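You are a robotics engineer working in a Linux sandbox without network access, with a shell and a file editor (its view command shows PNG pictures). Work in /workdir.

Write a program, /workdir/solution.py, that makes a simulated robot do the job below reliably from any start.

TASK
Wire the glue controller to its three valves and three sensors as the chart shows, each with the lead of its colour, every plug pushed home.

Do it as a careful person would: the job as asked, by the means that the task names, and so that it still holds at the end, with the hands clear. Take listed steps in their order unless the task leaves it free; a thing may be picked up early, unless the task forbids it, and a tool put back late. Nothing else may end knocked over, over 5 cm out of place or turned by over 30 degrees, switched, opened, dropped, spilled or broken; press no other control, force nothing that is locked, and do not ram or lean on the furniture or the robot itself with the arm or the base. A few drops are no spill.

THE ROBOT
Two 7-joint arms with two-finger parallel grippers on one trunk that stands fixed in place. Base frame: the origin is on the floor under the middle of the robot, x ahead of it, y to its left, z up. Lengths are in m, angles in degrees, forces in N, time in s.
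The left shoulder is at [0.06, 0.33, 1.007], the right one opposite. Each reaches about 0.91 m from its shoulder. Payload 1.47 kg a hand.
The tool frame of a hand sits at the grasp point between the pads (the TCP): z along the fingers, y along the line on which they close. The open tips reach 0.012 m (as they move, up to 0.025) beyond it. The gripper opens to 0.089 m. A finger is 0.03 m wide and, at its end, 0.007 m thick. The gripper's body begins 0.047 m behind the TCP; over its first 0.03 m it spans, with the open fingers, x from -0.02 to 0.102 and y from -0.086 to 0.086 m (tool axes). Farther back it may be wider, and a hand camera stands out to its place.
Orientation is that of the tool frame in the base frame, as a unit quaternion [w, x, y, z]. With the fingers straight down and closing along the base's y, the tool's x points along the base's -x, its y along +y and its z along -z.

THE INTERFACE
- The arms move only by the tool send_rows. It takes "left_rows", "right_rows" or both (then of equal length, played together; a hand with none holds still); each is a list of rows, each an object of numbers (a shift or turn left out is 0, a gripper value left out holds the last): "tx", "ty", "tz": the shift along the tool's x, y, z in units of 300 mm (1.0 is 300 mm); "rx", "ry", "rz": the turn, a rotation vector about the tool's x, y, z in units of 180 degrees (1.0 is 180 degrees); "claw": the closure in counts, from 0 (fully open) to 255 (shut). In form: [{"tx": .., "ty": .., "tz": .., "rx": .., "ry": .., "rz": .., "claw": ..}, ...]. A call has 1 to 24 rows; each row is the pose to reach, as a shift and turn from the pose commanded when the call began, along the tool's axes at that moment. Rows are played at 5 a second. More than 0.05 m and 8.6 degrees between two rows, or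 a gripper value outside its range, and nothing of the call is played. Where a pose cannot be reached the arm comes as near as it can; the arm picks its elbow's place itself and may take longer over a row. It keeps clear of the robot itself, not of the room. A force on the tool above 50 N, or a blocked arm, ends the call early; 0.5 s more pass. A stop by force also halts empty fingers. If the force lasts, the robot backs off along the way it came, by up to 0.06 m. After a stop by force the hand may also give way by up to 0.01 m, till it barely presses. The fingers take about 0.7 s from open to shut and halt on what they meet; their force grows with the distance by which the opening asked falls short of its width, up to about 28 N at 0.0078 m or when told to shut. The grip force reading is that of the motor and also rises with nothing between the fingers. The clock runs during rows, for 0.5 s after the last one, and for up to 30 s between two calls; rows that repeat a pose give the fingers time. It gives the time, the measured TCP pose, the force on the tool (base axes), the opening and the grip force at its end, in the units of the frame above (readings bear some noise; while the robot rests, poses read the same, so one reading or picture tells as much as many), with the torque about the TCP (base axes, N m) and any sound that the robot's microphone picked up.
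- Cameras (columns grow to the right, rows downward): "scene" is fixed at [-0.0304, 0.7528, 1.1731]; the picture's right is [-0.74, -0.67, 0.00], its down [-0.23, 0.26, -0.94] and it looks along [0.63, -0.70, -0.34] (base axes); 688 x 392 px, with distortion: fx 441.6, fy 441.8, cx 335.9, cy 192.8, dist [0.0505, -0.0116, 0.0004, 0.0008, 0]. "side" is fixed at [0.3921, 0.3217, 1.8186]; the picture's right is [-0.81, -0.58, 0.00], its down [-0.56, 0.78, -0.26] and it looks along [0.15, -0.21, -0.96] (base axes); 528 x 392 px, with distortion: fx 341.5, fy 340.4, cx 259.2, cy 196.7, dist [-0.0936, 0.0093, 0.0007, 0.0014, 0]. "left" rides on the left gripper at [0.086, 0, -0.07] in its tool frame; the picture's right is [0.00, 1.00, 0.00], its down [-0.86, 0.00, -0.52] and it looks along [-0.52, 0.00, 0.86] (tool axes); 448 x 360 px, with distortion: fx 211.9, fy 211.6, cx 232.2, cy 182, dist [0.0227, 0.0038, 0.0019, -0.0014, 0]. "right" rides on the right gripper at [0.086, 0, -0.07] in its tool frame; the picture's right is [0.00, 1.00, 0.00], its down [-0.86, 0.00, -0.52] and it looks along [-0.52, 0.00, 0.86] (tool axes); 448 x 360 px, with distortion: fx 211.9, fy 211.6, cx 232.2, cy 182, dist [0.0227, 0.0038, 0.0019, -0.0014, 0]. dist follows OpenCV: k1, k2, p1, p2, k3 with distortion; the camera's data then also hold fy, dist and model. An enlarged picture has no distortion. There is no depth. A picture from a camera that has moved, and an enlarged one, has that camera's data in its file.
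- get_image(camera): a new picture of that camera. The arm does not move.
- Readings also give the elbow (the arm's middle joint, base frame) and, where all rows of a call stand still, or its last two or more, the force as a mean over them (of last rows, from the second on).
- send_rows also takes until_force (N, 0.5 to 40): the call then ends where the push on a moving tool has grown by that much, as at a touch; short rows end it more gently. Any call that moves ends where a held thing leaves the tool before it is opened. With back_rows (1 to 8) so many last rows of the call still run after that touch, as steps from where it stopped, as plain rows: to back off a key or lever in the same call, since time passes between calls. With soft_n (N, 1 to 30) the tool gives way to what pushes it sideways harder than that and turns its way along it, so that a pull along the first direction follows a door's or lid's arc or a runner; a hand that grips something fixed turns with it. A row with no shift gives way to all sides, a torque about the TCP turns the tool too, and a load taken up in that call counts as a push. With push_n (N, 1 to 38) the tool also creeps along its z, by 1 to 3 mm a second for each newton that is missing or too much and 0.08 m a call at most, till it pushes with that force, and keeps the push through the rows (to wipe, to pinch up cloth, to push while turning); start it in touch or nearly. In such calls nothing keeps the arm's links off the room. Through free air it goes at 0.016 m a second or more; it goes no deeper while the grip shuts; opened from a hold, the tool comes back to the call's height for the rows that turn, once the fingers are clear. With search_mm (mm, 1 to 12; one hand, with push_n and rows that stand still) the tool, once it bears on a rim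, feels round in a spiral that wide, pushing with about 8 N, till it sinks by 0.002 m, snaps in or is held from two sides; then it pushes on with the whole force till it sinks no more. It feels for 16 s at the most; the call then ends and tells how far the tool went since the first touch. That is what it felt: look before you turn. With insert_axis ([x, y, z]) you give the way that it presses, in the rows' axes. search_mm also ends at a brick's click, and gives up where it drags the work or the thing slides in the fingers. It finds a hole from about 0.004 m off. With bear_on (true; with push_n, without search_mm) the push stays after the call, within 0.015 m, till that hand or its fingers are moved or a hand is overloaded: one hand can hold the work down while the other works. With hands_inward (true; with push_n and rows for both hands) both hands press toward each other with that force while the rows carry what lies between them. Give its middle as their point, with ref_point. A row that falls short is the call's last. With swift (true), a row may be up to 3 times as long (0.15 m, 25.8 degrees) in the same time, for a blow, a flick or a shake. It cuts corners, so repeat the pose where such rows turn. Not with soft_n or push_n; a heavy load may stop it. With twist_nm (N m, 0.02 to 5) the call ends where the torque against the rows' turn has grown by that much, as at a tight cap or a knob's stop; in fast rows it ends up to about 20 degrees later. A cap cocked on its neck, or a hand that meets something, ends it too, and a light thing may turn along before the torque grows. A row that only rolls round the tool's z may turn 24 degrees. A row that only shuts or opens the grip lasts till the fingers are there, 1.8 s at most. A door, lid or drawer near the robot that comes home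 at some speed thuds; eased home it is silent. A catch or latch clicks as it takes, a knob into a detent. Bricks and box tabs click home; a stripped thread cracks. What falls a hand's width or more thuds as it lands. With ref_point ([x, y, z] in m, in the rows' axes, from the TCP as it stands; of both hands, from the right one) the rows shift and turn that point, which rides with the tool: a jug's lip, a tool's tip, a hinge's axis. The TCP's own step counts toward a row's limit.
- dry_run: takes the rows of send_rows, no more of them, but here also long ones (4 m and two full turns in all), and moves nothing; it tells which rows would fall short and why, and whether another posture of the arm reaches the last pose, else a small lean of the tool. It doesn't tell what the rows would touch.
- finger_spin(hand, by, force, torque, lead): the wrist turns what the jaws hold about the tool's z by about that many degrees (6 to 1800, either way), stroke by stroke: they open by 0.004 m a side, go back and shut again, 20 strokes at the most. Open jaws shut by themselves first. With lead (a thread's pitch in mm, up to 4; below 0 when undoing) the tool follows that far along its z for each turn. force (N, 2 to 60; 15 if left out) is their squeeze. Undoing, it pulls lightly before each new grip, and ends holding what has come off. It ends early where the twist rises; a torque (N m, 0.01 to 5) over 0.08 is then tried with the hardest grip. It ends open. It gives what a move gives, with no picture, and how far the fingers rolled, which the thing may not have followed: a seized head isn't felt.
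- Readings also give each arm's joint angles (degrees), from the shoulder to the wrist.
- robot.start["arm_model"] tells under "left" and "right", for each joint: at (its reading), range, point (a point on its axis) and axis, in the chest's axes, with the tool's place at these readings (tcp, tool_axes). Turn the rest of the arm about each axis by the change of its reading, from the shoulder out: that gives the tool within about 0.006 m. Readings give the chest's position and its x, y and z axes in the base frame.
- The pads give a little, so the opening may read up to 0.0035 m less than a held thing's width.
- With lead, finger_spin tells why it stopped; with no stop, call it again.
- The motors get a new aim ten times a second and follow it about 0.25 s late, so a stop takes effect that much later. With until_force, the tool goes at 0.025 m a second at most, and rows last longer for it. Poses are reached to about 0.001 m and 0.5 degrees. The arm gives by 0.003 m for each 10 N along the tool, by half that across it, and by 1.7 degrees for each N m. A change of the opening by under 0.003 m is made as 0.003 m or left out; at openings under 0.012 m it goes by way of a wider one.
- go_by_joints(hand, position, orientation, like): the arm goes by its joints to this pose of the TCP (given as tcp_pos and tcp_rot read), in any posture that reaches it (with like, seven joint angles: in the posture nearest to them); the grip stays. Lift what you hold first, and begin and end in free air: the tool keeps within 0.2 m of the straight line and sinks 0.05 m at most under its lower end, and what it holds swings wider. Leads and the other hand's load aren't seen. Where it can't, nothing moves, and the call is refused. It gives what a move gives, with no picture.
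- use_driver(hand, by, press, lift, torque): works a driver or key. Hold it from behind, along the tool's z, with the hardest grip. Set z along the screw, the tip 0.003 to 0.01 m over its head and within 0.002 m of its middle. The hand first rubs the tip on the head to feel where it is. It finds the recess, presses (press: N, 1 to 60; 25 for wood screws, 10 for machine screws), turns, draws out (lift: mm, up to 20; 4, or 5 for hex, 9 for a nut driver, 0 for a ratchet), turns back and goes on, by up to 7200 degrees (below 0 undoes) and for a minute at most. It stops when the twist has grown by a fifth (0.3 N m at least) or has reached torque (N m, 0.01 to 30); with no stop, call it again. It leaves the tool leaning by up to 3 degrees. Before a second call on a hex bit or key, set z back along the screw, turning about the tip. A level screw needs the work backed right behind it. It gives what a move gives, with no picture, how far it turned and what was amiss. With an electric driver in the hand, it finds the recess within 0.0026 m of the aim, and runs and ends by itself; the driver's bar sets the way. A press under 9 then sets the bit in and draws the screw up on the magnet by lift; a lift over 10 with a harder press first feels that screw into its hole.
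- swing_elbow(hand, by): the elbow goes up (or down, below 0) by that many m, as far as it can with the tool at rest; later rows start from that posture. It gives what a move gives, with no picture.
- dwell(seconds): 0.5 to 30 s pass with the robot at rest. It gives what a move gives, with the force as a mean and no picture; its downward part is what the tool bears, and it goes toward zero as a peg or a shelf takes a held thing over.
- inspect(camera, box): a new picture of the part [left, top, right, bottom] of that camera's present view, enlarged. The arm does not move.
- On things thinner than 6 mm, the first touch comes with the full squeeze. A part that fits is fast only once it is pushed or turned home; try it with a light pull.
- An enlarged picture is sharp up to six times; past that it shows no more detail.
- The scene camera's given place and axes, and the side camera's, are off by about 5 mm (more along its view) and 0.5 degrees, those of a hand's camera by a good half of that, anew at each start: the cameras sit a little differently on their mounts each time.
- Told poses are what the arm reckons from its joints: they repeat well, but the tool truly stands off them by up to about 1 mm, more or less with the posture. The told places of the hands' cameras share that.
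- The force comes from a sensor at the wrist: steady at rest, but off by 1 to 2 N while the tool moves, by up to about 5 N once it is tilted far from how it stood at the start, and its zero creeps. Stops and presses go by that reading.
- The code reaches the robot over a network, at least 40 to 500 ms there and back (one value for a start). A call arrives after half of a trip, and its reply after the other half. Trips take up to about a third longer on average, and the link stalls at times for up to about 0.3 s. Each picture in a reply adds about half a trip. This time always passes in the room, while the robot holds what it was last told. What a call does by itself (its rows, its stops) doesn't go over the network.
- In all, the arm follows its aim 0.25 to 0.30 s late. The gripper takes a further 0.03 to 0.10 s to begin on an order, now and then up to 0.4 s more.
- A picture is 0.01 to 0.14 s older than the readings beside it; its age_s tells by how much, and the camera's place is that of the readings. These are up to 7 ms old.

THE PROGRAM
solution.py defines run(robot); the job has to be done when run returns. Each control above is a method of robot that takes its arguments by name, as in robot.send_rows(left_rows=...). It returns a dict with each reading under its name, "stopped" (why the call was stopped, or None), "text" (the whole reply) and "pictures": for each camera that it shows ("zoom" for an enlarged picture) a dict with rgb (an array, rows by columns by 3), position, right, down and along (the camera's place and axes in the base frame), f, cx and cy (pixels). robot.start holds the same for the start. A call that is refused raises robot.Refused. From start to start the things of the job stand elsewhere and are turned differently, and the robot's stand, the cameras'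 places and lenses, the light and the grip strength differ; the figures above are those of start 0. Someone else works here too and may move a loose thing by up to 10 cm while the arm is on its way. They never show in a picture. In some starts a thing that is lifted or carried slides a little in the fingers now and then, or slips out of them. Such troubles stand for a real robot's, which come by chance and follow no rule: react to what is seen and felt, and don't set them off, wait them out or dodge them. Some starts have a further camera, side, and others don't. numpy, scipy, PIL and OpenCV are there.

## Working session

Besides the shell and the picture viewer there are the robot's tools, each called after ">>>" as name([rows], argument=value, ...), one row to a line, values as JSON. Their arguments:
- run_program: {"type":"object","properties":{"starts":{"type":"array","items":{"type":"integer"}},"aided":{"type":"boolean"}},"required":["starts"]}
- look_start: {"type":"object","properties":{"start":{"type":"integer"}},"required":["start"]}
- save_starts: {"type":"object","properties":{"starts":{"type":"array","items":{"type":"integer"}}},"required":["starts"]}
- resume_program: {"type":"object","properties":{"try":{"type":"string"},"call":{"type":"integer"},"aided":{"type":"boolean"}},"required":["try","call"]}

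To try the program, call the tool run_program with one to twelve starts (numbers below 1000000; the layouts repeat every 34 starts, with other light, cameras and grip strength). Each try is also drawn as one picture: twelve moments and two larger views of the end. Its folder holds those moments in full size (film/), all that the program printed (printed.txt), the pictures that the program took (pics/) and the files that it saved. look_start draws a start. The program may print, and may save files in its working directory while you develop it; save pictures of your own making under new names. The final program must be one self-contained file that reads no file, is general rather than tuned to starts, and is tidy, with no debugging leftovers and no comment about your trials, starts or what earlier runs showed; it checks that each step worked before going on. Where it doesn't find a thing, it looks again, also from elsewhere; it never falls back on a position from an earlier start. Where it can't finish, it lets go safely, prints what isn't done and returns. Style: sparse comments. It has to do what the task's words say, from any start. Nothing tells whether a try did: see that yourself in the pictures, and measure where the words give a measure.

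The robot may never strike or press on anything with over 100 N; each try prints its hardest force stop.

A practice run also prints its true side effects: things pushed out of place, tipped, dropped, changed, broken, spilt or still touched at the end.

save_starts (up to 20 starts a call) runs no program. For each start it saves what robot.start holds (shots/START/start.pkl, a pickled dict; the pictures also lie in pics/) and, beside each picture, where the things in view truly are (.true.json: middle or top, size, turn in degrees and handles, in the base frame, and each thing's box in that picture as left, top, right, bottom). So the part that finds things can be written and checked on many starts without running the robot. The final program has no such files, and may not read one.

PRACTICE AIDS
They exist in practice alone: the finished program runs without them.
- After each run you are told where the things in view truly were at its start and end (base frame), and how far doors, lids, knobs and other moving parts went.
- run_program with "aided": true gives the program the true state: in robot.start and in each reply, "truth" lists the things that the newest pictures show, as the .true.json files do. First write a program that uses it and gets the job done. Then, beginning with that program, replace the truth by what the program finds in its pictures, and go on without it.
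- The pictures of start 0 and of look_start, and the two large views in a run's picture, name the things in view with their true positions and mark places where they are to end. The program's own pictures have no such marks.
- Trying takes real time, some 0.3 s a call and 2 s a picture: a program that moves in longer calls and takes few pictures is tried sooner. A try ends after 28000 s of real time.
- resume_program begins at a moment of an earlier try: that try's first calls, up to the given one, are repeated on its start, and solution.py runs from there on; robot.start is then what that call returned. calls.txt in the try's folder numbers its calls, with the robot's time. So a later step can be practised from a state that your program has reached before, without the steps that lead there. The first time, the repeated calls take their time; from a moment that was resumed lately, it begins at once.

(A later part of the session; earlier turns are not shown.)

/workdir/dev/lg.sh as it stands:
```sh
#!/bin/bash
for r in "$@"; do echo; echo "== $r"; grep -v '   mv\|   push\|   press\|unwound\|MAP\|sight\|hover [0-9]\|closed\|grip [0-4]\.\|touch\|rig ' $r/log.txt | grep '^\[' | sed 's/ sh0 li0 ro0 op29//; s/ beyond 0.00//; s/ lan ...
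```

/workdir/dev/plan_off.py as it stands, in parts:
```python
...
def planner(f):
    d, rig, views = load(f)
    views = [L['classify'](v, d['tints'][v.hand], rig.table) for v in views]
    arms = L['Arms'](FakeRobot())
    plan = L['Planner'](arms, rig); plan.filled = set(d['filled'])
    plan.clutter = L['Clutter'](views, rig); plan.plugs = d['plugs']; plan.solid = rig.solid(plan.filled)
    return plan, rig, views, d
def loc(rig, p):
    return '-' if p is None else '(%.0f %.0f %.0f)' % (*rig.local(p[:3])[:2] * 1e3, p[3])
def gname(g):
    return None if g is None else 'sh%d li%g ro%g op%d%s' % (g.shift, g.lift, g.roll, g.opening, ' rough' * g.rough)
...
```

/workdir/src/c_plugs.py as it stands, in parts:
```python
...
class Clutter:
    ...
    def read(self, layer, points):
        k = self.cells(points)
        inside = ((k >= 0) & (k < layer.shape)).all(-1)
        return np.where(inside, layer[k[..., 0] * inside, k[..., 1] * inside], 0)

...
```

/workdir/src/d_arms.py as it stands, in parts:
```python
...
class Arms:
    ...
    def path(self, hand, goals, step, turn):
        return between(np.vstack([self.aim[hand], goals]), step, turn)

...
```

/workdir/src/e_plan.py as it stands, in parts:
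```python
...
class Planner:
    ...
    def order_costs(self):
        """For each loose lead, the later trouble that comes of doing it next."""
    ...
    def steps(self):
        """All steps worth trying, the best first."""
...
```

View /workdir/runs/024_start18/film.png

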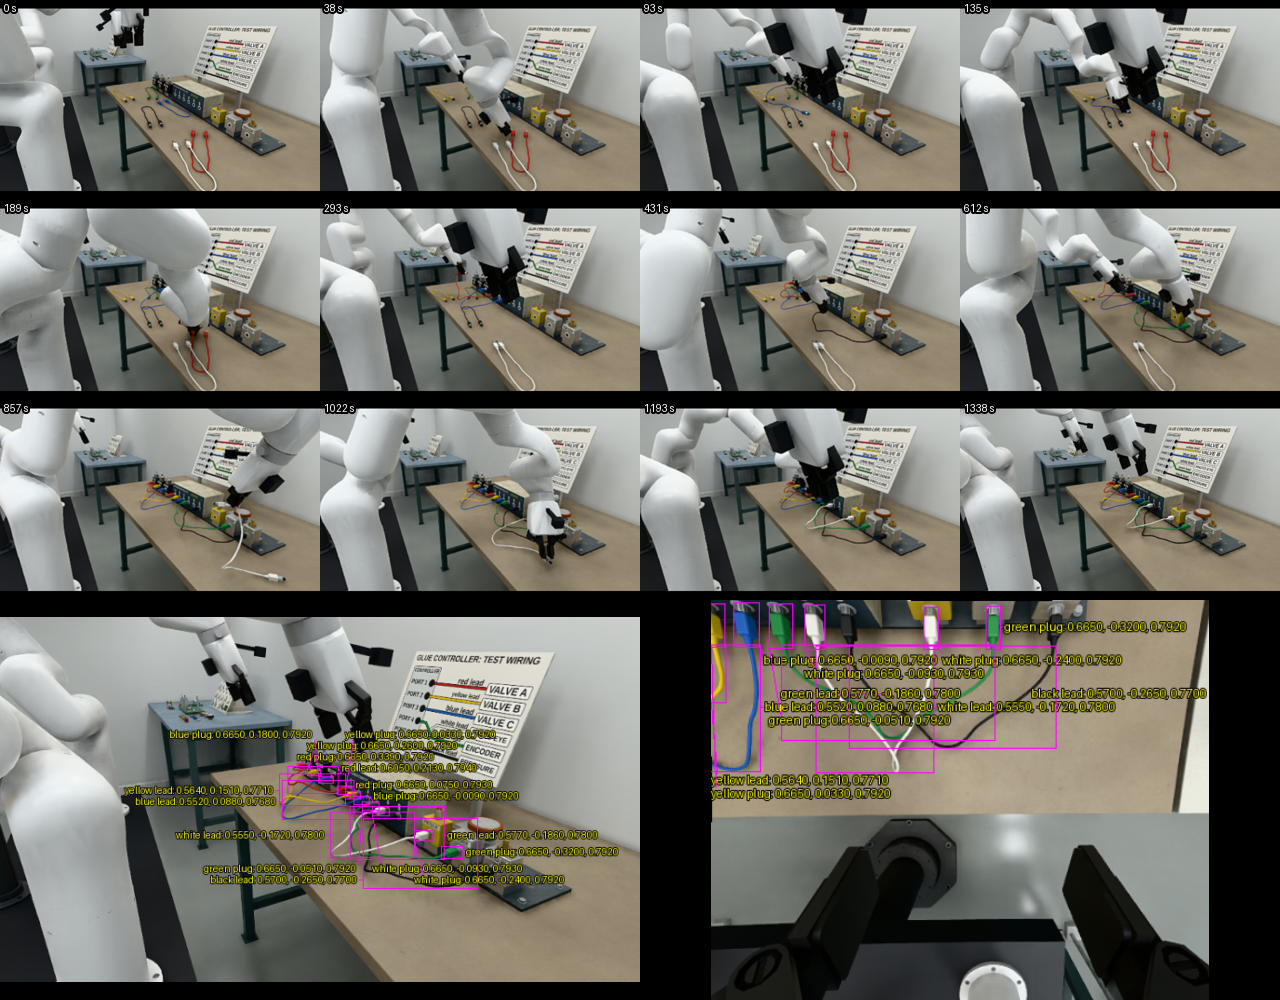

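>>> run_program(starts=[28,29,30,31,32,33,1,2,3], aided=true)

```text
start 28: the program ran to its end; ended at 941 s after 573 calls; force stops 0; side effects: none; picture: runs/025_start28/film.png
truly, at the start (base frame, m): red lead middle [0.59, -0.335, 0.743]; red plug middle [0.54, -0.218, 0.748], turned -77.0 degrees; red plug middle [0.589, -0.208, 0.748], turned -73.0 degrees; yellow lead middle [0.452, 0.345, 0.743]; yellow plug middle [0.44, 0.22, 0.748], turned -90.0 degrees; yellow plug middle [0.49, 0.225, 0.748], turned -87.0 degrees; blue lead middle [0.545, -0.028, 0.743]; blue plug middle [0.534, 0.099, 0.748], turned -96.0 degrees; blue plug middle [0.584, 0.093, 0.748], turned -93.0 degrees; white lead middle [0.499, -0.332, 0.743]; white plug middle [0.441, -0.219, 0.748], turned -69.0 degrees; white plug middle [0.489, -0.205, 0.748], turned -74.0 degrees; green lead middle [0.621, 0.295, 0.743]; green plug middle [0.551, 0.19, 0.748], turned -107.0 degrees; green plug middle [0.597, 0.171, 0.748], turned -111.0 degrees; black lead middle [0.468, 0.072, 0.743]
truly, at the end (base frame, m): red lead middle [0.592, 0.209, 0.777]; red plug middle [0.665, 0.34, 0.793], turned -175.0 degrees; red plug middle [0.665, 0.075, 0.792], turned -174.0 degrees; yellow lead middle [0.566, 0.15, 0.772]; yellow plug middle [0.665, 0.26, 0.792], turned -90.0 degrees; yellow plug middle [0.665, 0.033, 0.792], turned -56.0 degrees; blue lead middle [0.552, 0.085, 0.766]; blue plug middle [0.665, 0.18, 0.791], turned -22.0 degrees; blue plug middle [0.665, -0.009, 0.793], turned -164.0 degrees; white lead middle [0.561, -0.164, 0.767]; white plug middle [0.665, -0.24, 0.793], turned -171.0 degrees; white plug middle [0.665, -0.093, 0.792], turned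 -143.0 degrees; green lead middle [0.583, -0.187, 0.775]; green plug middle [0.665, -0.051, 0.792], turned 48.0 degrees; green plug middle [0.665, -0.32, 0.792], turned -39.0 degrees; black lead middle [0.566, -0.259, 0.766]
All twelve plugs are home.

start 29: the program ran to its end; ended at 996 s after 580 calls; force stops 0; side effects: none; picture: runs/025_start29/film.png
truly, at the start (base frame, m): red lead middle [0.555, -0.438, 0.745]; red plug middle [0.499, -0.329, 0.748], turned -68.0 degrees; red plug middle [0.545, -0.31, 0.748], turned -67.0 degrees; yellow lead middle [0.36, 0.321, 0.744]; yellow plug middle [0.335, 0.197, 0.748], turned -155.0 degrees; yellow plug middle [0.385, 0.198, 0.748], turned -121.0 degrees; blue lead middle [0.458, -0.08, 0.744]; blue plug middle [0.493, 0.045, 0.748], turned -138.0 degrees; blue plug middle [0.532, 0.014, 0.748], turned -122.0 degrees; white lead middle [0.429, -0.36, 0.743]; white plug middle [0.351, -0.26, 0.748], turned -58.0 degrees; white plug middle [0.396, -0.238, 0.748], turned -62.0 degrees; green lead middle [0.437, 0.326, 0.744]; green plug middle [0.486, 0.21, 0.748], turned -19.0 degrees; green plug middle [0.528, 0.238, 0.748], turned -5.0 degrees; black lead middle [0.428, 0.057, 0.743]
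truly, at the end (base frame, m): red lead middle [0.473, 0.208, 0.777]; red plug middle [0.565, 0.075, 0.792], turned -133.0 degrees; red plug middle [0.565, 0.34, 0.793], turned -179.0 degrees; yellow lead middle [0.46, 0.142, 0.779]; yellow plug middle [0.565, 0.26, 0.792], turned -30.0 degrees; yellow plug middle [0.565, 0.033, 0.792], turned 98.0 degrees; blue lead middle [0.471, 0.083, 0.77]; blue plug middle [0.565, 0.18, 0.792], turned -90.0 degrees; blue plug middle [0.565, -0.009, 0.792], turned -11.0 degrees; white lead middle [0.461, -0.164, 0.767]; white plug middle [0.565, -0.24, 0.792], turned 118.0 degrees; white plug middle [0.565, -0.093, 0.792], turned -179.0 degrees; green lead middle [0.491, -0.184, 0.769]; green plug middle [0.565, -0.051, 0.792], turned 57.0 degrees; green plug middle [0.565, -0.32, 0.792], turned 40.0 degrees; black lead middle [0.466, -0.271, 0.784]
All twelve plugs are home.

start 30: the program ran to its end; ended at 1032 s after 602 calls; force stops 0; side effects: none; picture: runs/025_start30/film.png
truly, at the start (base frame, m): red lead middle [0.628, -0.314, 0.743]; red plug middle [0.598, -0.19, 0.748], turned -86.0 degrees; red plug middle [0.648, -0.188, 0.748], turned -82.0 degrees; yellow lead middle [0.46, 0.226, 0.743]; yellow plug middle [0.429, 0.104, 0.748], turned -98.0 degrees; yellow plug middle [0.479, 0.101, 0.748], turned -97.0 degrees; blue lead middle [0.536, -0.084, 0.743]; blue plug middle [0.544, 0.046, 0.748], turned -151.0 degrees; blue plug middle [0.585, 0.016, 0.748], turned -118.0 degrees; white lead middle [0.473, -0.373, 0.743]; white plug middle [0.448, -0.249, 0.748], turned -84.0 degrees; white plug middle [0.498, -0.249, 0.748], turned -89.0 degrees; green lead middle [0.584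, 0.277, 0.743]; green plug middle [0.573, 0.151, 0.748], turned -78.0 degrees; green plug middle [0.623, 0.157, 0.748], turned -82.0 degrees; black lead middle [0.419, 0.016, 0.742]
truly, at the end (base frame, m): red lead middle [0.577, 0.274, 0.771]; red plug middle [0.665, 0.125, 0.792], turned 174.0 degrees; red plug middle [0.665, 0.39, 0.792], turned -8.0 degrees; yellow lead middle [0.579, 0.196, 0.768]; yellow plug middle [0.665, 0.31, 0.792], turned -92.0 degrees; yellow plug middle [0.665, 0.083, 0.792], turned 17.0 degrees; blue lead middle [0.558, 0.144, 0.763]; blue plug middle [0.665, 0.041, 0.792], turned 137.0 degrees; blue plug middle [0.665, 0.23, 0.791], turned 176.0 degrees; white lead middle [0.561, -0.115, 0.773]; white plug middle [0.665, -0.19, 0.793], turned -171.0 degrees; white plug middle [0.665, -0.043, 0.793], turned 154.0 degrees; green lead middle [0.581, -0.135, 0.774]; green plug middle [0.665, -0.001, 0.792], turned 76.0 degrees; green plug middle [0.665, -0.27, 0.792], turned -81.0 degrees; black lead middle [0.587, -0.217, 0.779]
All twelve plugs are home.

start 31: the program ran to its end; ended at 1281 s after 616 calls; force stops 0; side effects: none; picture: runs/025_start31/film.png
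truly, at the start (base frame, m): red lead middle [0.685, -0.468, 0.743]; red plug middle [0.637, -0.351, 0.748], turned 101.0 degrees; red plug middle [0.687, -0.34, 0.748], turned -76.0 degrees; yellow lead middle [0.523, 0.241, 0.744]; yellow plug middle [0.51, 0.113, 0.748], turned 151.0 degrees; yellow plug middle [0.531, 0.124, 0.748], turned -96.0 degrees; blue lead middle [0.647, -0.242, 0.743]; blue plug middle [0.653, -0.117, 0.748], turned -105.0 degrees; blue plug middle [0.702, -0.127, 0.748], turned -105.0 degrees; white lead middle [0.557, -0.426, 0.743]; white plug middle [0.537, -0.301, 0.748], turned -86.0 degrees; white plug middle [0.587, -0.303, 0.748], turned -92.0 degrees; green lead middle [0.593, 0.195, 0.743]; green plug middle [0.646, 0.079, 0.748], turned -54.0 degrees; green plug middle [0.684, 0.11, 0.748], turned -49.0 degrees; black lead middle [0.513, -0.037, 0.743]
truly, at the end (base frame, m): red lead middle [0.625, 0.107, 0.772]; red plug middle [0.715, -0.025, 0.792], turned -124.0 degrees; red plug middle [0.715, 0.24, 0.791], turned -58.0 degrees; yellow lead middle [0.617, 0.044, 0.775]; yellow plug middle [0.715, 0.16, 0.793], turned 32.0 degrees; yellow plug middle [0.715, -0.067, 0.792], turned -54.0 degrees; blue lead middle [0.62, -0.015, 0.768]; blue plug middle [0.715, -0.109, 0.792], turned 142.0 degrees; blue plug middle [0.715, 0.08, 0.793], turned 177.0 degrees; white lead middle [0.612, -0.264, 0.764]; white plug middle [0.715, -0.34, 0.792], turned -80.0 degrees; white plug middle [0.715, -0.193, 0.792], turned 171.0 degrees; green lead middle [0.652, -0.286, 0.781]; green plug middle [0.715, -0.42, 0.792], turned -156.0 degrees; green plug middle [0.715, -0.151, 0.792], turned 86.0 degrees; black lead middle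 [0.616, -0.366, 0.767]
All twelve plugs are home.

start 32: the program ran to its end; ended at 1013 s after 563 calls; force stops 0; side effects: none; picture: runs/025_start32/film.png
truly, at the start (base frame, m): red lead middle [0.575, -0.394, 0.743]; red plug middle [0.516, -0.282, 0.748], turned -97.0 degrees; red plug middle [0.564, -0.268, 0.748], turned -68.0 degrees; yellow lead middle [0.417, 0.265, 0.743]; yellow plug middle [0.409, 0.139, 0.748], turned 99.0 degrees; yellow plug middle [0.459, 0.146, 0.748], turned 80.0 degrees; blue lead middle [0.513, -0.251, 0.743]; blue plug middle [0.512, -0.125, 0.748], turned -100.0 degrees; blue plug middle [0.561, -0.134, 0.748], turned -97.0 degrees; white lead middle [0.408, -0.464, 0.743]; white plug middle [0.402, -0.338, 0.748], turned -92.0 degrees; white plug middle [0.451, -0.345, 0.748], turned -98.0 degrees; green lead middle [0.595, 0.249, 0.743]; green plug middle [0.536, 0.139, 0.748], turned -108.0 degrees; green plug middle [0.583, 0.121, 0.748], turned -111.0 degrees; black lead middle [0.443, 0.057, 0.745]
truly, at the end (base frame, m): red lead middle [0.522, 0.159, 0.771]; red plug middle [0.615, 0.025, 0.792], turned 143.0 degrees; red plug middle [0.615, 0.29, 0.792], turned 90.0 degrees; yellow lead middle [0.515, 0.101, 0.771]; yellow plug middle [0.615, 0.21, 0.792], turned -90.0 degrees; yellow plug middle [0.615, -0.017, 0.792], turned -139.0 degrees; blue lead middle [0.509, 0.039, 0.774]; blue plug middle [0.615, -0.059, 0.793], turned 134.0 degrees; blue plug middle [0.615, 0.13, 0.791], turned 90.0 degrees; white lead middle [0.511, -0.214, 0.768]; white plug middle [0.615, -0.29, 0.792], turned 151.0 degrees; white plug middle [0.615, -0.143, 0.793], turned -151.0 degrees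; green lead middle [0.526, -0.235, 0.773]; green plug middle [0.615, -0.101, 0.792], turned 108.0 degrees; green plug middle [0.615, -0.37, 0.792], turned -118.0 degrees; black lead middle [0.583, -0.319, 0.793]
All twelve plugs are home.

start 33: the program ran to its end; ended at 1160 s after 678 calls; force stops 0; side effects: none; picture: runs/025_start33/film.png
truly, at the start (base frame, m): red lead middle [0.6, -0.437, 0.743]; red plug middle [0.549, -0.326, 0.748], turned -67.0 degrees; red plug middle [0.596, -0.308, 0.748], turned -59.0 degrees; yellow lead middle [0.397, 0.225, 0.743]; yellow plug middle [0.382, 0.1, 0.748], turned -91.0 degrees; yellow plug middle [0.432, 0.104, 0.748], turned -89.0 degrees; blue lead middle [0.492, -0.258, 0.743]; blue plug middle [0.502, -0.132, 0.748], turned -102.0 degrees; blue plug middle [0.55, -0.145, 0.748], turned -102.0 degrees; white lead middle [0.402, -0.374, 0.744]; white plug middle [0.434, -0.252, 0.748], turned -94.0 degrees; white plug middle [0.479, -0.274, 0.748], turned -103.0 degrees; green lead middle [0.496, 0.262, 0.743]; green plug middle [0.472, 0.138, 0.748], turned -84.0 degrees; green plug middle [0.522, 0.138, 0.748], turned -88.0 degrees; black lead middle [0.453, -0.041, 0.743]
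truly, at the end (base frame, m): red lead middle [0.52, 0.159, 0.773]; red plug middle [0.615, 0.025, 0.792], turned -156.0 degrees; red plug middle [0.615, 0.29, 0.792], turned 90.0 degrees; yellow lead middle [0.516, 0.101, 0.771]; yellow plug middle [0.615, 0.21, 0.791], turned -91.0 degrees; yellow plug middle [0.615, -0.017, 0.792], turned -104.0 degrees; blue lead middle [0.529, 0.038, 0.767]; blue plug middle [0.615, 0.13, 0.792], turned -37.0 degrees; blue plug middle [0.615, -0.059, 0.792], turned 145.0 degrees; white lead middle [0.511, -0.218, 0.769]; white plug middle [0.615, -0.29, 0.792], turned 141.0 degrees; white plug middle [0.615, -0.143, 0.792], turned 132.0 degrees; green lead middle [0.555, -0.238, 0.771]; green plug middle [0.615, -0.37, 0.792], turned -48.0 degrees; green plug middle [0.615, -0.101, 0.792], turned 84.0 degrees; black lead middle [0.516, -0.316, 0.768]
All twelve plugs are home.

start 1: the program ran to its end; ended at 1285 s after 638 calls; force stops 0; side effects: none; picture: runs/025_start1/film.png
truly, at the start (base frame, m): red lead middle [0.528, -0.344, 0.743]; red plug middle [0.455, -0.241, 0.748], turned -64.0 degrees; red plug middle [0.501, -0.22, 0.748], turned -61.0 degrees; yellow lead middle [0.377, 0.334, 0.743]; yellow plug middle [0.35, 0.21, 0.748], turned -96.0 degrees; yellow plug middle [0.4, 0.21, 0.748], turned -94.0 degrees; blue lead middle [0.544, -0.108, 0.743]; blue plug middle [0.496, 0.007, 0.748], turned -76.0 degrees; blue plug middle [0.545, 0.02, 0.748], turned -73.0 degrees; white lead middle [0.374, -0.4, 0.743]; white plug middle [0.359, -0.275, 0.748], turned -89.0 degrees; white plug middle [0.408, -0.279, 0.748], turned -93.0 degrees; green lead middle [0.551, 0.336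, 0.743]; green plug middle [0.493, 0.234, 0.748], turned -116.0 degrees; green plug middle [0.535, 0.207, 0.748], turned -126.0 degrees; black lead middle [0.4, -0.068, 0.743]
truly, at the end (base frame, m): red lead middle [0.481, 0.206, 0.772]; red plug middle [0.565, 0.075, 0.792], turned -154.0 degrees; red plug middle [0.565, 0.34, 0.792], turned -111.0 degrees; yellow lead middle [0.457, 0.151, 0.771]; yellow plug middle [0.565, 0.033, 0.792], turned -19.0 degrees; yellow plug middle [0.565, 0.26, 0.792], turned 27.0 degrees; blue lead middle [0.452, 0.09, 0.767]; blue plug middle [0.565, 0.18, 0.792], turned 156.0 degrees; blue plug middle [0.565, -0.009, 0.792], turned 133.0 degrees; white lead middle [0.452, -0.173, 0.769]; white plug middle [0.565, -0.24, 0.792], turned 69.0 degrees; white plug middle [0.565, -0.093, 0.792], turned -141.0 degrees; green lead middle [0.48, -0.198, 0.777]; green plug middle [0.565, -0.051, 0.792], turned 110.0 degrees; green plug middle [0.565, -0.32, 0.792], turned 162.0 degrees; black lead middle [0.489, -0.268, 0.769]
All twelve plugs are home.

start 2: the program ran to its end; ended at 1056 s after 559 calls; force stops 0; side effects: none; picture: runs/025_start2/film.png
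truly, at the start (base frame, m): red lead middle [0.555, -0.308, 0.743]; red plug middle [0.52, -0.187, 0.748], turned -84.0 degrees; red plug middle [0.57, -0.183, 0.748], turned -80.0 degrees; yellow lead middle [0.426, 0.394, 0.743]; yellow plug middle [0.409, 0.269, 0.748], turned -92.0 degrees; yellow plug middle [0.459, 0.272, 0.748], turned -92.0 degrees; blue lead middle [0.495, -0.046, 0.743]; blue plug middle [0.488, 0.08, 0.748], turned -97.0 degrees; blue plug middle [0.538, 0.073, 0.748], turned -94.0 degrees; white lead middle [0.385, -0.275, 0.743]; white plug middle [0.393, -0.149, 0.748], turned -102.0 degrees; white plug middle [0.441, -0.162, 0.748], turned -103.0 degrees; green lead middle [0.492, 0.284, 0.743]; green plug middle [0.507, 0.155, 0.748], turned -51.0 degrees; green plug middle [0.548, 0.184, 0.748], turned -64.0 degrees; black lead middle [0.4, 0.081, 0.743]
truly, at the end (base frame, m): red lead middle [0.529, 0.303, 0.774]; red plug middle [0.615, 0.175, 0.793], turned -174.0 degrees; red plug middle [0.615, 0.44, 0.793], turned -176.0 degrees; yellow lead middle [0.505, 0.249, 0.781]; yellow plug middle [0.615, 0.133, 0.792], turned -45.0 degrees; yellow plug middle [0.615, 0.36, 0.792], turned -46.0 degrees; blue lead middle [0.517, 0.185, 0.777]; blue plug middle [0.615, 0.28, 0.793], turned 162.0 degrees; blue plug middle [0.615, 0.091, 0.793], turned 89.0 degrees; white lead middle [0.511, -0.069, 0.775]; white plug middle [0.615, 0.006, 0.793], turned -89.0 degrees; white plug middle [0.615, -0.14, 0.792], turned 167.0 degrees; green lead middle [0.516, -0.089, 0.778]; green plug middle [0.615, 0.049, 0.792], turned 68.0 degrees; green plug middle [0.615, -0.22, 0.792], turned -170.0 degrees; black lead middle [0.52, -0.17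, 0.777]
All twelve plugs are home.

start 3: the program ran to its end; ended at 1650 s after 858 calls; force stops 0; side effects: none; picture: runs/025_start3/film.png
truly, at the start (base frame, m): red lead middle [0.456, -0.433, 0.744]; red plug middle [0.499, -0.313, 0.748], turned -149.0 degrees; red plug middle [0.54, -0.34, 0.748], turned -165.0 degrees; yellow lead middle [0.309, 0.298, 0.742]; yellow plug middle [0.345, 0.178, 0.748], turned -101.0 degrees; yellow plug middle [0.389, 0.201, 0.748], turned -133.0 degrees; blue lead middle [0.461, -0.22, 0.743]; blue plug middle [0.456, -0.091, 0.748], turned -106.0 degrees; blue plug middle [0.505, -0.104, 0.748], turned -104.0 degrees; white lead middle [0.398, -0.446, 0.744]; white plug middle [0.34, -0.334, 0.748], turned -6.0 degrees; white plug middle [0.388, -0.32, 0.748], turned -4.0 degrees; green lead middle [0.541, 0.23, 0.743]; green plug middle [0.468, 0.135, 0.748], turned -123.0 degrees; green plug middle [0.507, 0.104, 0.748], turned -131.0 degrees; black lead middle [0.352, -0.101, 0.743]
truly, at the end (base frame, m): red lead middle [0.474, 0.141, 0.774]; red plug middle [0.565, 0.025, 0.792], turned 136.0 degrees; red plug middle [0.565, 0.29, 0.792], turned 90.0 degrees; yellow lead middle [0.472, 0.091, 0.778]; yellow plug middle [0.565, -0.017, 0.793], turned -39.0 degrees; yellow plug middle [0.565, 0.21, 0.792], turned -46.0 degrees; blue lead middle [0.453, 0.031, 0.767]; blue plug middle [0.565, 0.13, 0.791], turned -4.0 degrees; blue plug middle [0.565, -0.059, 0.792], turned -95.0 degrees; white lead middle [0.466, -0.212, 0.774]; white plug middle [0.565, -0.143, 0.793], turned -89.0 degrees; white plug middle [0.565, -0.29, 0.792], turned -90.0 degrees; green lead middle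 [0.485, -0.232, 0.781]; green plug middle [0.565, -0.37, 0.792], turned -119.0 degrees; green plug middle [0.565, -0.101, 0.793], turned 157.0 degrees; black lead middle [0.473, -0.322, 0.765]
All twelve plugs are home.
```

```bash
cd /workdir; dev/lg.sh runs/025_start3 runs/025_start31 runs/025_start1 runs/025_start33 | cut -c1-140
```

```text
== runs/025_start3

[31 45] red right 0.8 (83 -232 60) -> port 1 landing (130 330 88) +
[67 124] red left -5.5 (78 309 62) sh0 li3.8 ro0 op24 -> valve A +
[97 176] black right 1.4 (220 -146 -75) -> port 6 landing (130 -390 -88) +
[131 255] black right -7.3 (88 -348 -53) -> pressure +
[162 310] blue left 2.9 (125 -10 76) -> valve C landing (130 -80 -88) +
[196 386] blue left -6.9 (137 -52 -71) -> port 3 +
[227 438] white right 2.4 (214 -193 143) -> photo eye landing (130 -430 -87) +
[261 515] white right -7.2 (95 -450 -70) -> port 5 +
[292 588] yellow left 4.4 (191 282 -61) -> valve B landing (100 480 78) +
[326 660] yellow left -7.3 (87 455 67) -> port 2 +
[357 725] green left 5.7 (111 215 -127) sh0 li4.4 ro15 op22 rough -> (130 420 90) landing (120 80 -88)
[361 734] grip 9.7 sh0 li3.8 ro0 op24 (112 215 -128)
[367 739] green left 12.7 (111 215 -128) sh0 li4.4 ro15 op22 rough -> (130 420 90) landing (120 80 -88)
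[371 748] grip 9.6 sh0 li3.8 ro0 op24 (113 216 -130)
[374 754] pick failed [ 0.0009 -0.0008  0.0006 -0.1217  0.0952 -0.0481] False
[383 766] green left 13.3 (74 182 -129) sh0 li7.2 ro26 op22 rough -> (150 400 90) landing (120 80 -84)
[387 775] grip 10.8 sh0 li7.2 ro26 op22 rough (75 183 -128)
[398 793] green left 12.4 (75 299 58) sh13 li-0.5 ro0 op12 rough beyond 0.25 -> (110 450 60) landing (140 370 -105)
[414 832] dry right hand would fall short: row 3, 4, 6, 7, 8 (row 3: the arm is stretched; short by 0.066 m and 12.0 degrees; anot
[415 832] dry right hand would fall short: row 3, 4, 6, 7, 8 (row 3: the arm is stretched; short by 0.066 m and 12.0 degrees; anot
[416 832] green left 3.5 (240 252 -119) -> port 4 landing (90 -270 -79) +
[451 912] green right -7.0 (60 -222 -34) sh3 li0 ro0 op22 -> encoder
[455 920] grip 8.8 sh0 li3.8 ro0 op24 (61 -222 -31)
[461 924] green right 0.3 (180 -97 -45) sh13 li-0.5 ro0 op16 rough beyond 0.17 -> (150 -30 90)
[478 968] green left -0.9 (120 -5 16) sh13 li-0.5 ro0 op16 rough beyond 0.05 -> (110 -250 -105)
[484 982]    tug [ 2.3 -0.1 -1.3] [0.004 0.002 0.048] 2 26
[485 984]    tug [ 3.1 -0.2 -2.2] [0.001 0.002 0.005] 2 26
[486 985] SNAG [-2.3 -0.2  0.6]
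[495 993] green left 2.7 (195 -66 -107) sh13 li-0.5 ro0 op16 rough beyond 0.21 -> (130 -50 -90)
[512 1034] green right 7.8 (95 190 98) sh10 li3.8 ro0 op22 rough -> (100 -270 -101)
[518 1048] pick failed [ 0.0008 -0.0001  0.0057 -0.0469  0.2298  0.0548] True
[527 1057] green right 6.5 (94 191 97) sh0 li3.8 ro0 op24 -> encoder
[533 1071] pick failed [ 0.0006  0.0007  0.0062 -0.2574  0.394  -0.0351] True
[541 1077] green right 9.6 (95 193 97) sh-10 li0 ro0 op22 rough -> (120 -260 -106)
[547 1090] pick failed [ 0.001   0.0005  0.0076  0.198  -0.1303 -0.259 ] True
[556 1100] green right 12.7 (97 190 98) sh-10 li0 ro0 op22 rough -> (120 -260 -106)
[562 1113] pick failed [ 0.0006  0.0012  0.0058 -0.0074  0.2431 -0.2307] True
[570 1120] green right 8.7 (95 189 98) sh-3 li0 ro0 op22 -> encoder
[574 1129] grip 5.3 sh3 li0 ro0 op22 (94 192 97)
[576 1135] pick failed [ 0.0005 -0.      0.0081 -0.3165  0.0673  0.0918] True
[584 1141] green right 11.8 (96 189 99) sh0 li4.4 ro-15 op22 rough -> (100 -280 -101)
[588 1149] grip 7.2 sh0 li4.4 ro15 op22 rough (96 192 98)
[592 1163]    tug [  1.1   3.9 -11.6] [-0.016 -0.071  0.138] 8 36
[593 1166] SNAG [ 0.4 -1.3  1.1]
[603 1177] green right -2.2 (91 170 83) -> encoder
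[607 1185] grip 8.0 sh0 li4.4 ro-15 op22 rough (95 182 92)
[614 1190] green left 3.5 (94 129 82) sh13 li-0.5 ro0 op16 rough beyond 0.04 -> (110 -250 -105)
[619 1202] pick failed [-0.0003 -0.0003  0.0001 -0.1827 -0.1002 -0.1721] False
[627 1208] green left 5.4 (94 132 84) sh13 li-0.5 ro0 op12 rough beyond 0.04 -> (110 -240 -105)
[629 1214] grip 9.8 sh13 li-0.5 ro0 op12 rough (93 132 87)
[635 1217] green left 6.2 (136 57 -10) sh13 li-0.5 ro0 op12 rough beyond 0.13 -> (190 -30 -90)
[641 1238]    tug [ 4.2  2.  -6.3] [ 0.014 -0.084  0.162] 10 23
[651 1263] EMPTY port 4
[652 1263] green right 8.0 (218 -67 -76) -> encoder landing (100 -480 -78) +
[687 1344] green right -7.2 (104 -423 -46) -> port 4 +
== runs/025_start31

[33 51] blue right 0.9 (78 15 78) -> port 3 landing (140 190 90) +
[67 134] dry left hand would fall short: row 2 (row 2: the arm is stretched; short by 0.011 m and 3.0 degrees; another posture of 
[68 134] dry left hand would fall short: row 2 (row 2: the arm is stretched; short by 0.011 m and 3.0 degrees; another posture of 
[69 134] blue right -3.9 (122 149 84) -> (150 240 115)
[86 173] blue left -6.3 (148 232 93) -> valve C +
[118 228] red right 0.9 (96 -220 102) -> port 1 landing (110 -80 -81) +
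[152 306] red left -7.1 (112 -75 -57) -> valve A +
[183 381] white right 1.2 (144 -173 88) -> port 5 landing (100 -280 -79) +
[217 461] white right -7.3 (89 -229 -68) -> photo eye +
[248 514] black right 1.6 (194 -33 -92) -> port 6 landing (130 -330 -87) +
[282 592] black right -7.0 (125 -317 -67) -> pressure +
[312 646] green left 1.7 (47 238 -55) -> port 4 landing (90 260 80) +
[346 722] green right -5.3 (99 295 61) sh0 li3.8 ro0 op24 -> encoder +
[378 809] yellow left 1.8 (200 248 -101) -> port 2 landing (150 370 92)
[382 819] grip 5.9 sh-10 li0 ro0 op22 rough (201 247 -102)
[388 823] yellow left 2.3 (220 243 -91) -> port 2 landing (140 370 90)
[392 832] grip 10.5 sh0 li3.8 ro0 op24 (222 243 -91)
[399 838] yellow left 6.7 (190 297 -99) sh13 li-0.5 ro0 op16 rough beyond 0.05 -> (130 390 -90) landing (130 480 90)
[418 892] yellow left 2.3 (82 498 29) -> valve B landing (110 480 81) +
[452 965] yellow left -7.1 (108 459 16) -> port 2 +
== runs/025_start1

[31 46] red right 1.1 (127 -212 114) -> port 1 landing (110 -110 -82) +
[65 123] red left -7.1 (109 -102 -67) -> valve A +
[97 201] blue left 1.1 (85 38 106) -> valve C landing (100 -90 -83) +
[130 276] blue left -7.3 (92 -61 -67) -> port 3
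[145 304] blue left -7.0 (66 -21 -52) -> port 3 +
[177 360] black right 1.5 (182 -166 -102) -> pressure landing (130 -150 87) +
[212 445] black right -6.9 (141 -182 85) -> port 6 +
[242 499] white right 1.4 (174 -249 85) -> port 5 landing (130 -370 -88) +
[276 573] white right -5.7 (77 -351 -57) -> photo eye
[280 584] grip 8.0 (78 -349 -59)
[286 588] white left -1.1 (110 -299 -55) sh13 li-0.5 ro0 op16 rough beyond 0.06 -> (140 -320 -109)
[302 626] white right -6.0 (125 -332 -88) -> photo eye +
[333 684] green left 4.2 (88 265 -122) sh0 li4.4 ro15 op22 rough -> (120 100 -60) landing (120 410 87)
[353 741] green right 0.9 (119 101 -72) -> port 4 landing (150 -330 -92) +
[388 830] green right -7.3 (82 -295 -34) -> encoder
[392 839] grip 9.5 sh0 li3.8 ro0 op24 (82 -295 -35)
[398 843] green left -0.8 (120 -268 -45) sh13 li-0.5 ro0 op12 rough beyond 0.05 -> (200 -260 -122)
[414 880] green right -4.3 (233 -252 -155) -> encoder +
[446 942] yellow left 1.6 (231 242 -92) -> port 2 landing (140 370 90) +
[479 1016] yellow left -7.1 (114 368 70) -> valve B +
== runs/025_start33

[32 41] blue right 1.2 (80 -67 73) -> port 3 landing (100 -160 -78) +
[66 108] blue left -7.3 (83 -129 -67) -> valve C +
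[98 166] green left 1.2 (109 216 -90) -> port 4 landing (130 280 88) +
[134 234] green right -5.5 (60 217 37) sh0 li3.8 ro0 op24 -> encoder
[136 242] not found at hover -0.0600
[136 242] grip inf None -
[142 246] green left -2.2 (90 193 37) sh13 li-0.5 ro0 op16 rough beyond 0.04 -> (120 270 103)
[157 275] green right -6.0 (129 286 102) -> encoder +
[189 354] yellow left 1.6 (198 182 -85) -> port 2 landing (130 290 87) +
[223 418] yellow left -7.4 (80 245 60) -> valve B +
[259 468] black right 2.5 (184 -91 -105) -> port 6 landing (110 -410 -84) +
[292 535] black right -7.1 (110 -388 -67) -> pressure +
[323 579] white right 3.5 (178 -140 91) -> photo eye landing (130 20 87)
[327 586] grip 5.7 sh0 li4.4 ro15 op22 rough (180 -136 92)
[333 589] white right 4.0 (203 -157 78) -> photo eye landing (130 20 87) +
[368 661] white right -7.1 (114 -17 76) -> port 5 +
[400 706] red right 6.1 (48 -418 103) sh13 li-0.5 ro0 op16 rough beyond 0.18 -> (130 -30 -90) landing (130 30 90)
[415 743] red left 4.1 (78 115 46) sh10 li0 ro0 op22 rough -> (130 10 -90) landing (130 340 90)
[419 749] grip 14.5 sh10 li3.8 ro0 op22 rough (79 116 36)
[425 752] red left 5.8 (121 81 28) sh13 li-0.5 ro0 op16 rough beyond 0.05 -> (130 330 -90) landing (130 480 90)
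[445 802] red left 3.2 (125 319 -88) sh-3 li0 ro0 op22 -> port 1 landing (90 400 80) +
[479 866] red left -7.4 (77 347 64) -> valve A
[496 895] PUSH valve A rim
[511 919] red left -5.7 (130 349 72) -> valve A +
```

```bash
cd /workdir; grep MAP runs/025_start3/log.txt | head -14 | cut -c1-260; cat dev/top.py dev/plan_off.py; python3 dev/top.py runs/025_start3 /tmp/a.png 30 96 161 291 356 450
```

```text
[19 23] MAP red:(42 -258 61),(83 -231 60) yel:(236 258 -62),(191 282 -61) blu:(125 -10 77),(77 -21 75) gre:(112 215 -128),(74 183 -129) whi:(193 -239 107),(242 -252 104) bla:(172 -132 -75),(220 -145 -73)
[30 45] MAP red:(42 -259 62),(83 -232 60) yel:(192 282 -62),(235 258 -62) blu:(77 -22 78),(125 -10 78) gre:(112 215 -128),(74 184 -130) whi:(193 -239 107),(242 -253 105) bla:(220 -145 -74),(172 -133 -75)
[66 124] MAP red:(78 309 62) yel:(235 258 -62),(191 281 -62) blu:(125 -10 78),(76 -22 78) gre:(112 215 -128),(74 183 -129) whi:(226 -204 146),(251 -261 161) bla:(220 -145 -74),(171 -132 -75)
[96 176] MAP yel:(236 258 -63),(191 282 -61) blu:(124 -10 76),(77 -22 78) gre:(74 183 -130),(111 216 -129) whi:(252 -261 161),(226 -204 146) bla:(171 -133 -76),(220 -146 -75)
[130 255] MAP yel:(236 258 -63),(192 282 -61) blu:(125 -10 78),(76 -20 76) gre:(74 183 -129),(111 216 -129) whi:(252 -261 162),(216 -195 143) bla:(88 -348 -53)
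[161 310] MAP yel:(235 258 -63),(192 282 -62) blu:(125 -10 76),(76 -22 77) gre:(74 183 -130),(111 216 -129) whi:(214 -193 143),(251 -261 162)
[195 386] MAP yel:(235 258 -62),(192 282 -62) blu:(137 -52 -71) gre:(74 182 -132),(111 216 -129) whi:(214 -192 143),(251 -261 162)
[226 438] MAP yel:(236 258 -62),(191 281 -61) gre:(111 216 -129),(73 185 -126) whi:(214 -193 143),(252 -261 162)
[260 515] MAP yel:(235 258 -61),(191 282 -62) gre:(111 216 -129),(74 184 -126) whi:(95 -450 -70)
[291 588] MAP yel:(236 258 -63),(191 282 -61) gre:(111 216 -129),(74 185 -126)
[325 660] MAP yel:(87 455 67) gre:(111 216 -130),(75 183 -127)
[356 725] MAP gre:(75 183 -127),(111 215 -127)
[366 739] MAP gre:(74 184 -126),(111 215 -128)
[382 766] MAP gre:(74 182 -129),(119 222 -136)
"""top.py run_dir out.png [call numbers...] : the surveys as seen from above"""
import sys, glob, pickle, os
import numpy as np, cv2
sys.path.insert(0, '/workdir/dev')
from data import lib
L = lib()
def load(f):
    d = pickle.load(open(f, 'rb'))
    o, yaw, along, m = d['rig']
    rig = L['Rig'](o, yaw); rig.along = along
    return d, rig, [L['View'](p, h).remount(m[h]) for p, h in d['pics']]
def top(f, step=.0016, A=.52):
    d, rig, views = load(f)
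    out, along = np.mgrid[-.03:.34:step, A:-A:-step]
    grid = rig.at(out, along, .004)
    img = np.zeros(out.shape + (3,), np.float32); best = np.zeros(out.shape)
    for v in views:
        s = v.sample(cv2.GaussianBlur(v.rgb, (0, 0), .7), grid)
        w = L['unit'](v.position - grid)[..., 2] * ~np.isnan(s[..., 0])
        img = np.where((w > best)[..., None], s, img); best = np.maximum(w, best)
    img = np.ascontiguousarray(np.clip(img * 150 / np.median(img.max(2)), 0, 255).astype(np.uint8)[..., ::-1])
    for c, P in d.get('plugs', {}).items():
        for p in P:
            u, a, _ = rig.local(p[:3] + .034 * L['direction'](p[3]))
            cv2.circle(img, (int((A - a) / step), int((u + .03) / step)), 2, (255, 0, 255), -1)
    cv2.putText(img, os.path.basename(f)[:3], (3, 14), 0, .5, (0, 255, 255), 1)
    return img
if __name__ == '__main__':
    from mont import mont
    files = sorted(glob.glob(sys.argv[1] + '/*_map.pkl'), key=lambda f: int(os.path.basename(f).split('_')[0]))
    if len(sys.argv) > 3: files = [f for f in files if os.path.basename(f).split('_')[0].lstrip('0') in sys.argv[3:]]
    else: files = files[1:13]
    mont([top(f) for f in files], sys.argv[2], 2)
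"""plan_off.py map.pkl ... : the planner's best steps, offline"""
import sys, time, pickle
import numpy as np
sys.path.insert(0, '/workdir/dev')
from top import load, L
np.set_printoptions(suppress=True, precision=3, linewidth=200)
L['dbg'] = lambda *a: None
class FakeRobot:
    start = pickle.load(open('/workdir/shots/0/start.pkl', 'rb'))
def planner(f):
    d, rig, views = load(f)
    views = [L['classify'](v, d['tints'][v.hand], rig.table) for v in views]
    arms = L['Arms'](FakeRobot())
    plan = L['Planner'](arms, rig); plan.filled = set(d['filled'])
    plan.clutter = L['Clutter'](views, rig); plan.plugs = d['plugs']; plan.solid = rig.solid(plan.filled)
    return plan, rig, views, d
def loc(rig, p):
    return '-' if p is None else '(%.0f %.0f %.0f)' % (*rig.local(p[:3])[:2] * 1e3, p[3])
def gname(g):
    return None if g is None else 'sh%d li%g ro%g op%d%s' % (g.shift, g.lift, g.roll, g.opening, ' rough' * g.rough)
if __name__ == '__main__':
    for f in sys.argv[1:]:
        t = time.time(); plan, rig, views, d = planner(f); t1 = time.time()
        S = plan.steps(); t2 = time.time()
        print(f, 'load %.1f plan %.1f' % (t1 - t, t2 - t1), 'x', rig.origin, plan.filled)
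        print('  ', ' '.join('%s:%s' % (c, ','.join(loc(rig, p) for p in P)) for c, P in plan.plugs.items()))
        for s in S[:6]:
            print('   ', s.colour, s.hand, 'cost %.1f' % s.cost, loc(rig, s.spot), gname(s.grip), 'beyond %.2f%s' % (s.beyond, ' back' * int(s.backward)), '->', s.socket or loc(rig, s.goal), 'landing', loc(rig, s.landing))
        up, ac, down = plan.route(S[0])
        for p in up + [ac] * (ac is not None) + down: print('      ', rig.local(p[:3]), p[3:].round(), 'spare %.3f' % plan.arms.spare_reach(S[0].hand, p), 'room %.3f' % L['room'](p, .02, plan.solid))
```

View /tmp/a.png

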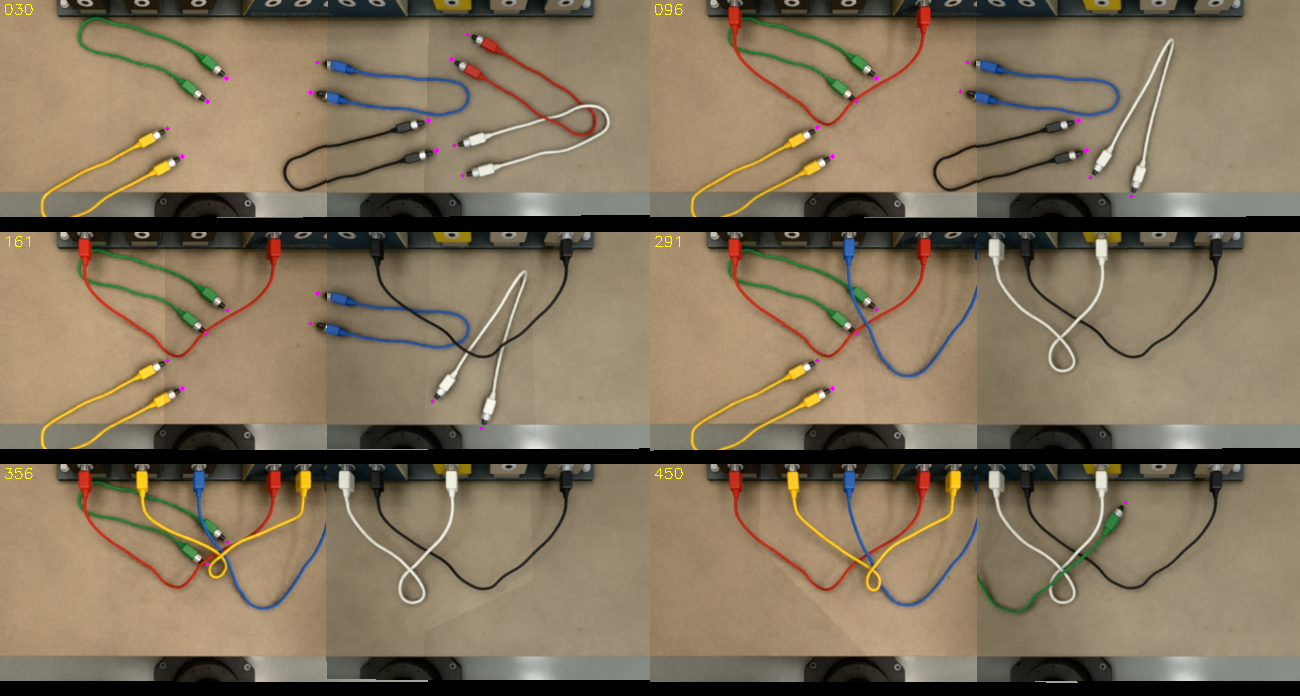

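```bash
cd /workdir; cat > /tmp/o.py <<'EOF'
import sys; sys.path.insert(0,'dev')
from plan_off import *
for f in sys.argv[1:]:
    plan, rig, views, d = planner(f)
    print(f, {k: round(float(v),1) for k,v in plan.order_costs().items()})
    seen=set()
    for s in plan.steps():
        if s.colour in seen: continue
        seen.add(s.colour)
        print('   ', s.colour, s.hand, 'cost %.1f' % s.cost, loc(rig, s.spot), gname(s.grip), 'hold %.1f' % (s.allowance-2.5), 'beyond %.2f%s' % (s.beyond, ' back' * int(s.backward)), '->', s.socket or loc(rig, s.goal), 'landing', loc(rig, s.landing))
EOF
python3 /tmp/o.py runs/025_start3/{030,096,161,291}_map.pkl
```

```text
runs/025_start3/030_map.pkl {'red': 0.0, 'yellow': 1.9, 'blue': 2.4, 'green': 4.5, 'white': 4.2, 'black': 1.0}
    red right cost 0.8 (83 -232 60) sh0 li0 ro0 op29 hold 0.0 beyond 0.00 -> port 1 landing (130 330 88)
    black right cost 2.4 (172 -133 285) sh0 li0 ro0 op29 hold 0.0 beyond 0.00 -> port 6 landing (130 120 88)
    blue left cost 3.0 (77 -22 78) sh0 li0 ro0 op29 hold 0.0 beyond 0.00 -> valve C landing (100 -80 -82)
    yellow left cost 3.4 (192 282 298) sh0 li0 ro0 op29 hold 0.0 beyond 0.00 -> port 2 landing (130 310 88)
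    white right cost 5.9 (193 -239 107) sh0 li0 ro0 op29 hold 0.0 beyond 0.00 -> photo eye landing (130 100 88)
    green left cost 8.8 (90 243 56) sh13 li-0.5 ro0 op16 rough hold 1.8 beyond 0.03 back -> (130 340 90) landing (130 90 -90)
runs/025_start3/096_map.pkl {'yellow': 1.9, 'blue': 2.3, 'green': 0.8, 'white': 4.8, 'black': 0.0}
    black right cost 1.4 (220 -146 285) sh0 li0 ro0 op29 hold 0.0 beyond 0.00 -> port 6 landing (130 -390 -88)
    blue left cost 2.9 (77 -22 78) sh0 li0 ro0 op29 hold 0.0 beyond 0.00 -> valve C landing (100 -80 -82)
    yellow left cost 3.5 (236 258 297) sh0 li0 ro0 op29 hold 0.0 beyond 0.00 -> valve B landing (140 70 -90)
    green left cost 5.1 (53 209 55) sh13 li-0.5 ro0 op16 rough hold 1.8 beyond 0.03 back -> (140 400 90) landing (150 90 -92)
    white right cost 7.3 (226 -204 146) sh0 li0 ro0 op29 hold 0.0 beyond 0.00 -> port 5 landing (130 -320 -88)
runs/025_start3/161_map.pkl {'yellow': 1.9, 'blue': 2.3, 'green': 0.0, 'white': 0.7}
    blue left cost 2.9 (125 -10 76) sh0 li0 ro0 op29 hold 0.0 beyond 0.00 -> valve C landing (130 -80 -88)
    white right cost 3.1 (214 -193 143) sh0 li0 ro0 op29 hold 0.0 beyond 0.00 -> photo eye landing (130 -430 -87)
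    yellow left cost 3.5 (235 258 297) sh0 li0 ro0 op29 hold 0.0 beyond 0.00 -> valve B landing (140 70 -90)
    green left cost 4.3 (53 209 58) sh13 li-0.5 ro0 op16 rough hold 1.8 beyond 0.03 back -> (130 100 -60) landing (140 400 89)
runs/025_start3/291_map.pkl {'yellow': 2.6, 'green': 0.0}
    yellow left cost 4.4 (191 282 299) sh0 li0 ro0 op29 hold 0.0 beyond 0.00 -> valve B landing (100 480 78)
    green left cost 4.6 (111 216 231) sh0 li4.4 ro15 op22 rough hold 2.0 beyond 0.00 -> (140 410 90) landing (130 90 -88)
```

```bash
cd /workdir; cat > dev/stats.py <<'EOF'
import re, glob, sys
tot={}
keys=['STEP','rough','beyond','pick failed','SNAG','EMPTY','rim','stuck','askew','not found','held thing','reach','thud']
print('%-18s'%'run', 'time', *[k[:6].rjust(6) for k in keys])
for p in sys.argv[1:]:
  for f in sorted(glob.glob('runs/%s*/log.txt'%p)):
    L=open(f).read().splitlines(); c={}
    c['STEP']=sum('STEP' in l for l in L)
    c['rough']=sum('STEP' in l and 'rough' in l for l in L)
    c['beyond']=sum('STEP' in l and 'beyond 0.00' not in l for l in L)
    for k in keys[3:]: c[k]=sum(k in l and 'dry' not in l for l in L)
    t=re.match(r'\[\d+ (\d+)',[l for l in L if l.startswith('[')][-1])[1]
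    print('%-18s'%f[5:-8], t.rjust(4), *[('%6d'%c[k] if c[k] else '     .') for k in keys])
    for k in keys: tot[k]=tot.get(k,0)+c[k]
    tot['n']=tot.get('n',0)+1
print('%-18s'%('mean of %d'%tot['n']),'    ', *['%6.2f'%(tot[k]/tot['n']) for k in keys])
EOF
python3 dev/stats.py 021 024 025
```

```text
run                time   STEP  rough beyond pick f   SNAG  EMPTY    rim  stuck  askew not fo held t  reach   thud
021_start12        1185     13      .      .      .      1      .      .      1      .      .      .      .      .
021_start13         558      8      .      .      .      .      .      1      .      .      .      .      .      1
021_start14        1115     13      .      .      .      .      .      .      .      .      .      1      .      1
021_start15         907     12      .      .      .      .      .      .      .      .      .      .      .      .
021_start16        1103     12      .      .      .      .      .      .      .      .      .      .      .      .
021_start9         1192     15      3      1      .      .      .      .      .      .      .      .      .      .
024_start13        1132     17      3      1      .      .      .      .      .      .      .      .      .      .
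024_start17         969     14      1      .      .      .      .      .      .      .      .      .      .      1
024_start18        1335     21      3      2      1      .      .      .      .      1      .      .      .      .
024_start23        1053     14      2      1      .      .      .      .      .      .      .      1      .      1
024_start24         950     12      .      .      .      .      .      .      .      .      .      .      .      .
024_start25        1120     13      1      .      .      .      .      .      .      .      .      .      .      .
024_start26        1098     15      1      .      1      .      .      .      .      .      .      .      .      .
024_start27         995     13      1      .      .      .      .      .      .      .      .      .      .      .
025_start1         1282     18      3      2      .      .      .      .      .      .      .      1      .      1
025_start2         1054     12      .      .      .      .      .      .      .      .      .      .      .      .
025_start28         941     13      .      .      .      .      .      .      .      .      .      1      .      .
025_start29         995     13      .      .      .      .      .      .      .      .      .      .      .      .
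025_start3         1648     31     14      7      7      2      1      .      .      .      .      1      .      .
025_start30        1031     15      2      1      .      .      .      .      .      .      .      .      .      .
025_start31        1279     16      1      1      .      .      .      .      .      .      .      .      .      .
025_start32        1012     12      .      .      .      .      .      .      .      .      .      .      .      .
025_start33        1160     19      4      3      .      .      .      1      .      .      1      1      .      .
mean of 23               14.83   1.70   0.83   0.39   0.13   0.04   0.09   0.04   0.04   0.04   0.26   0.00   0.22
```

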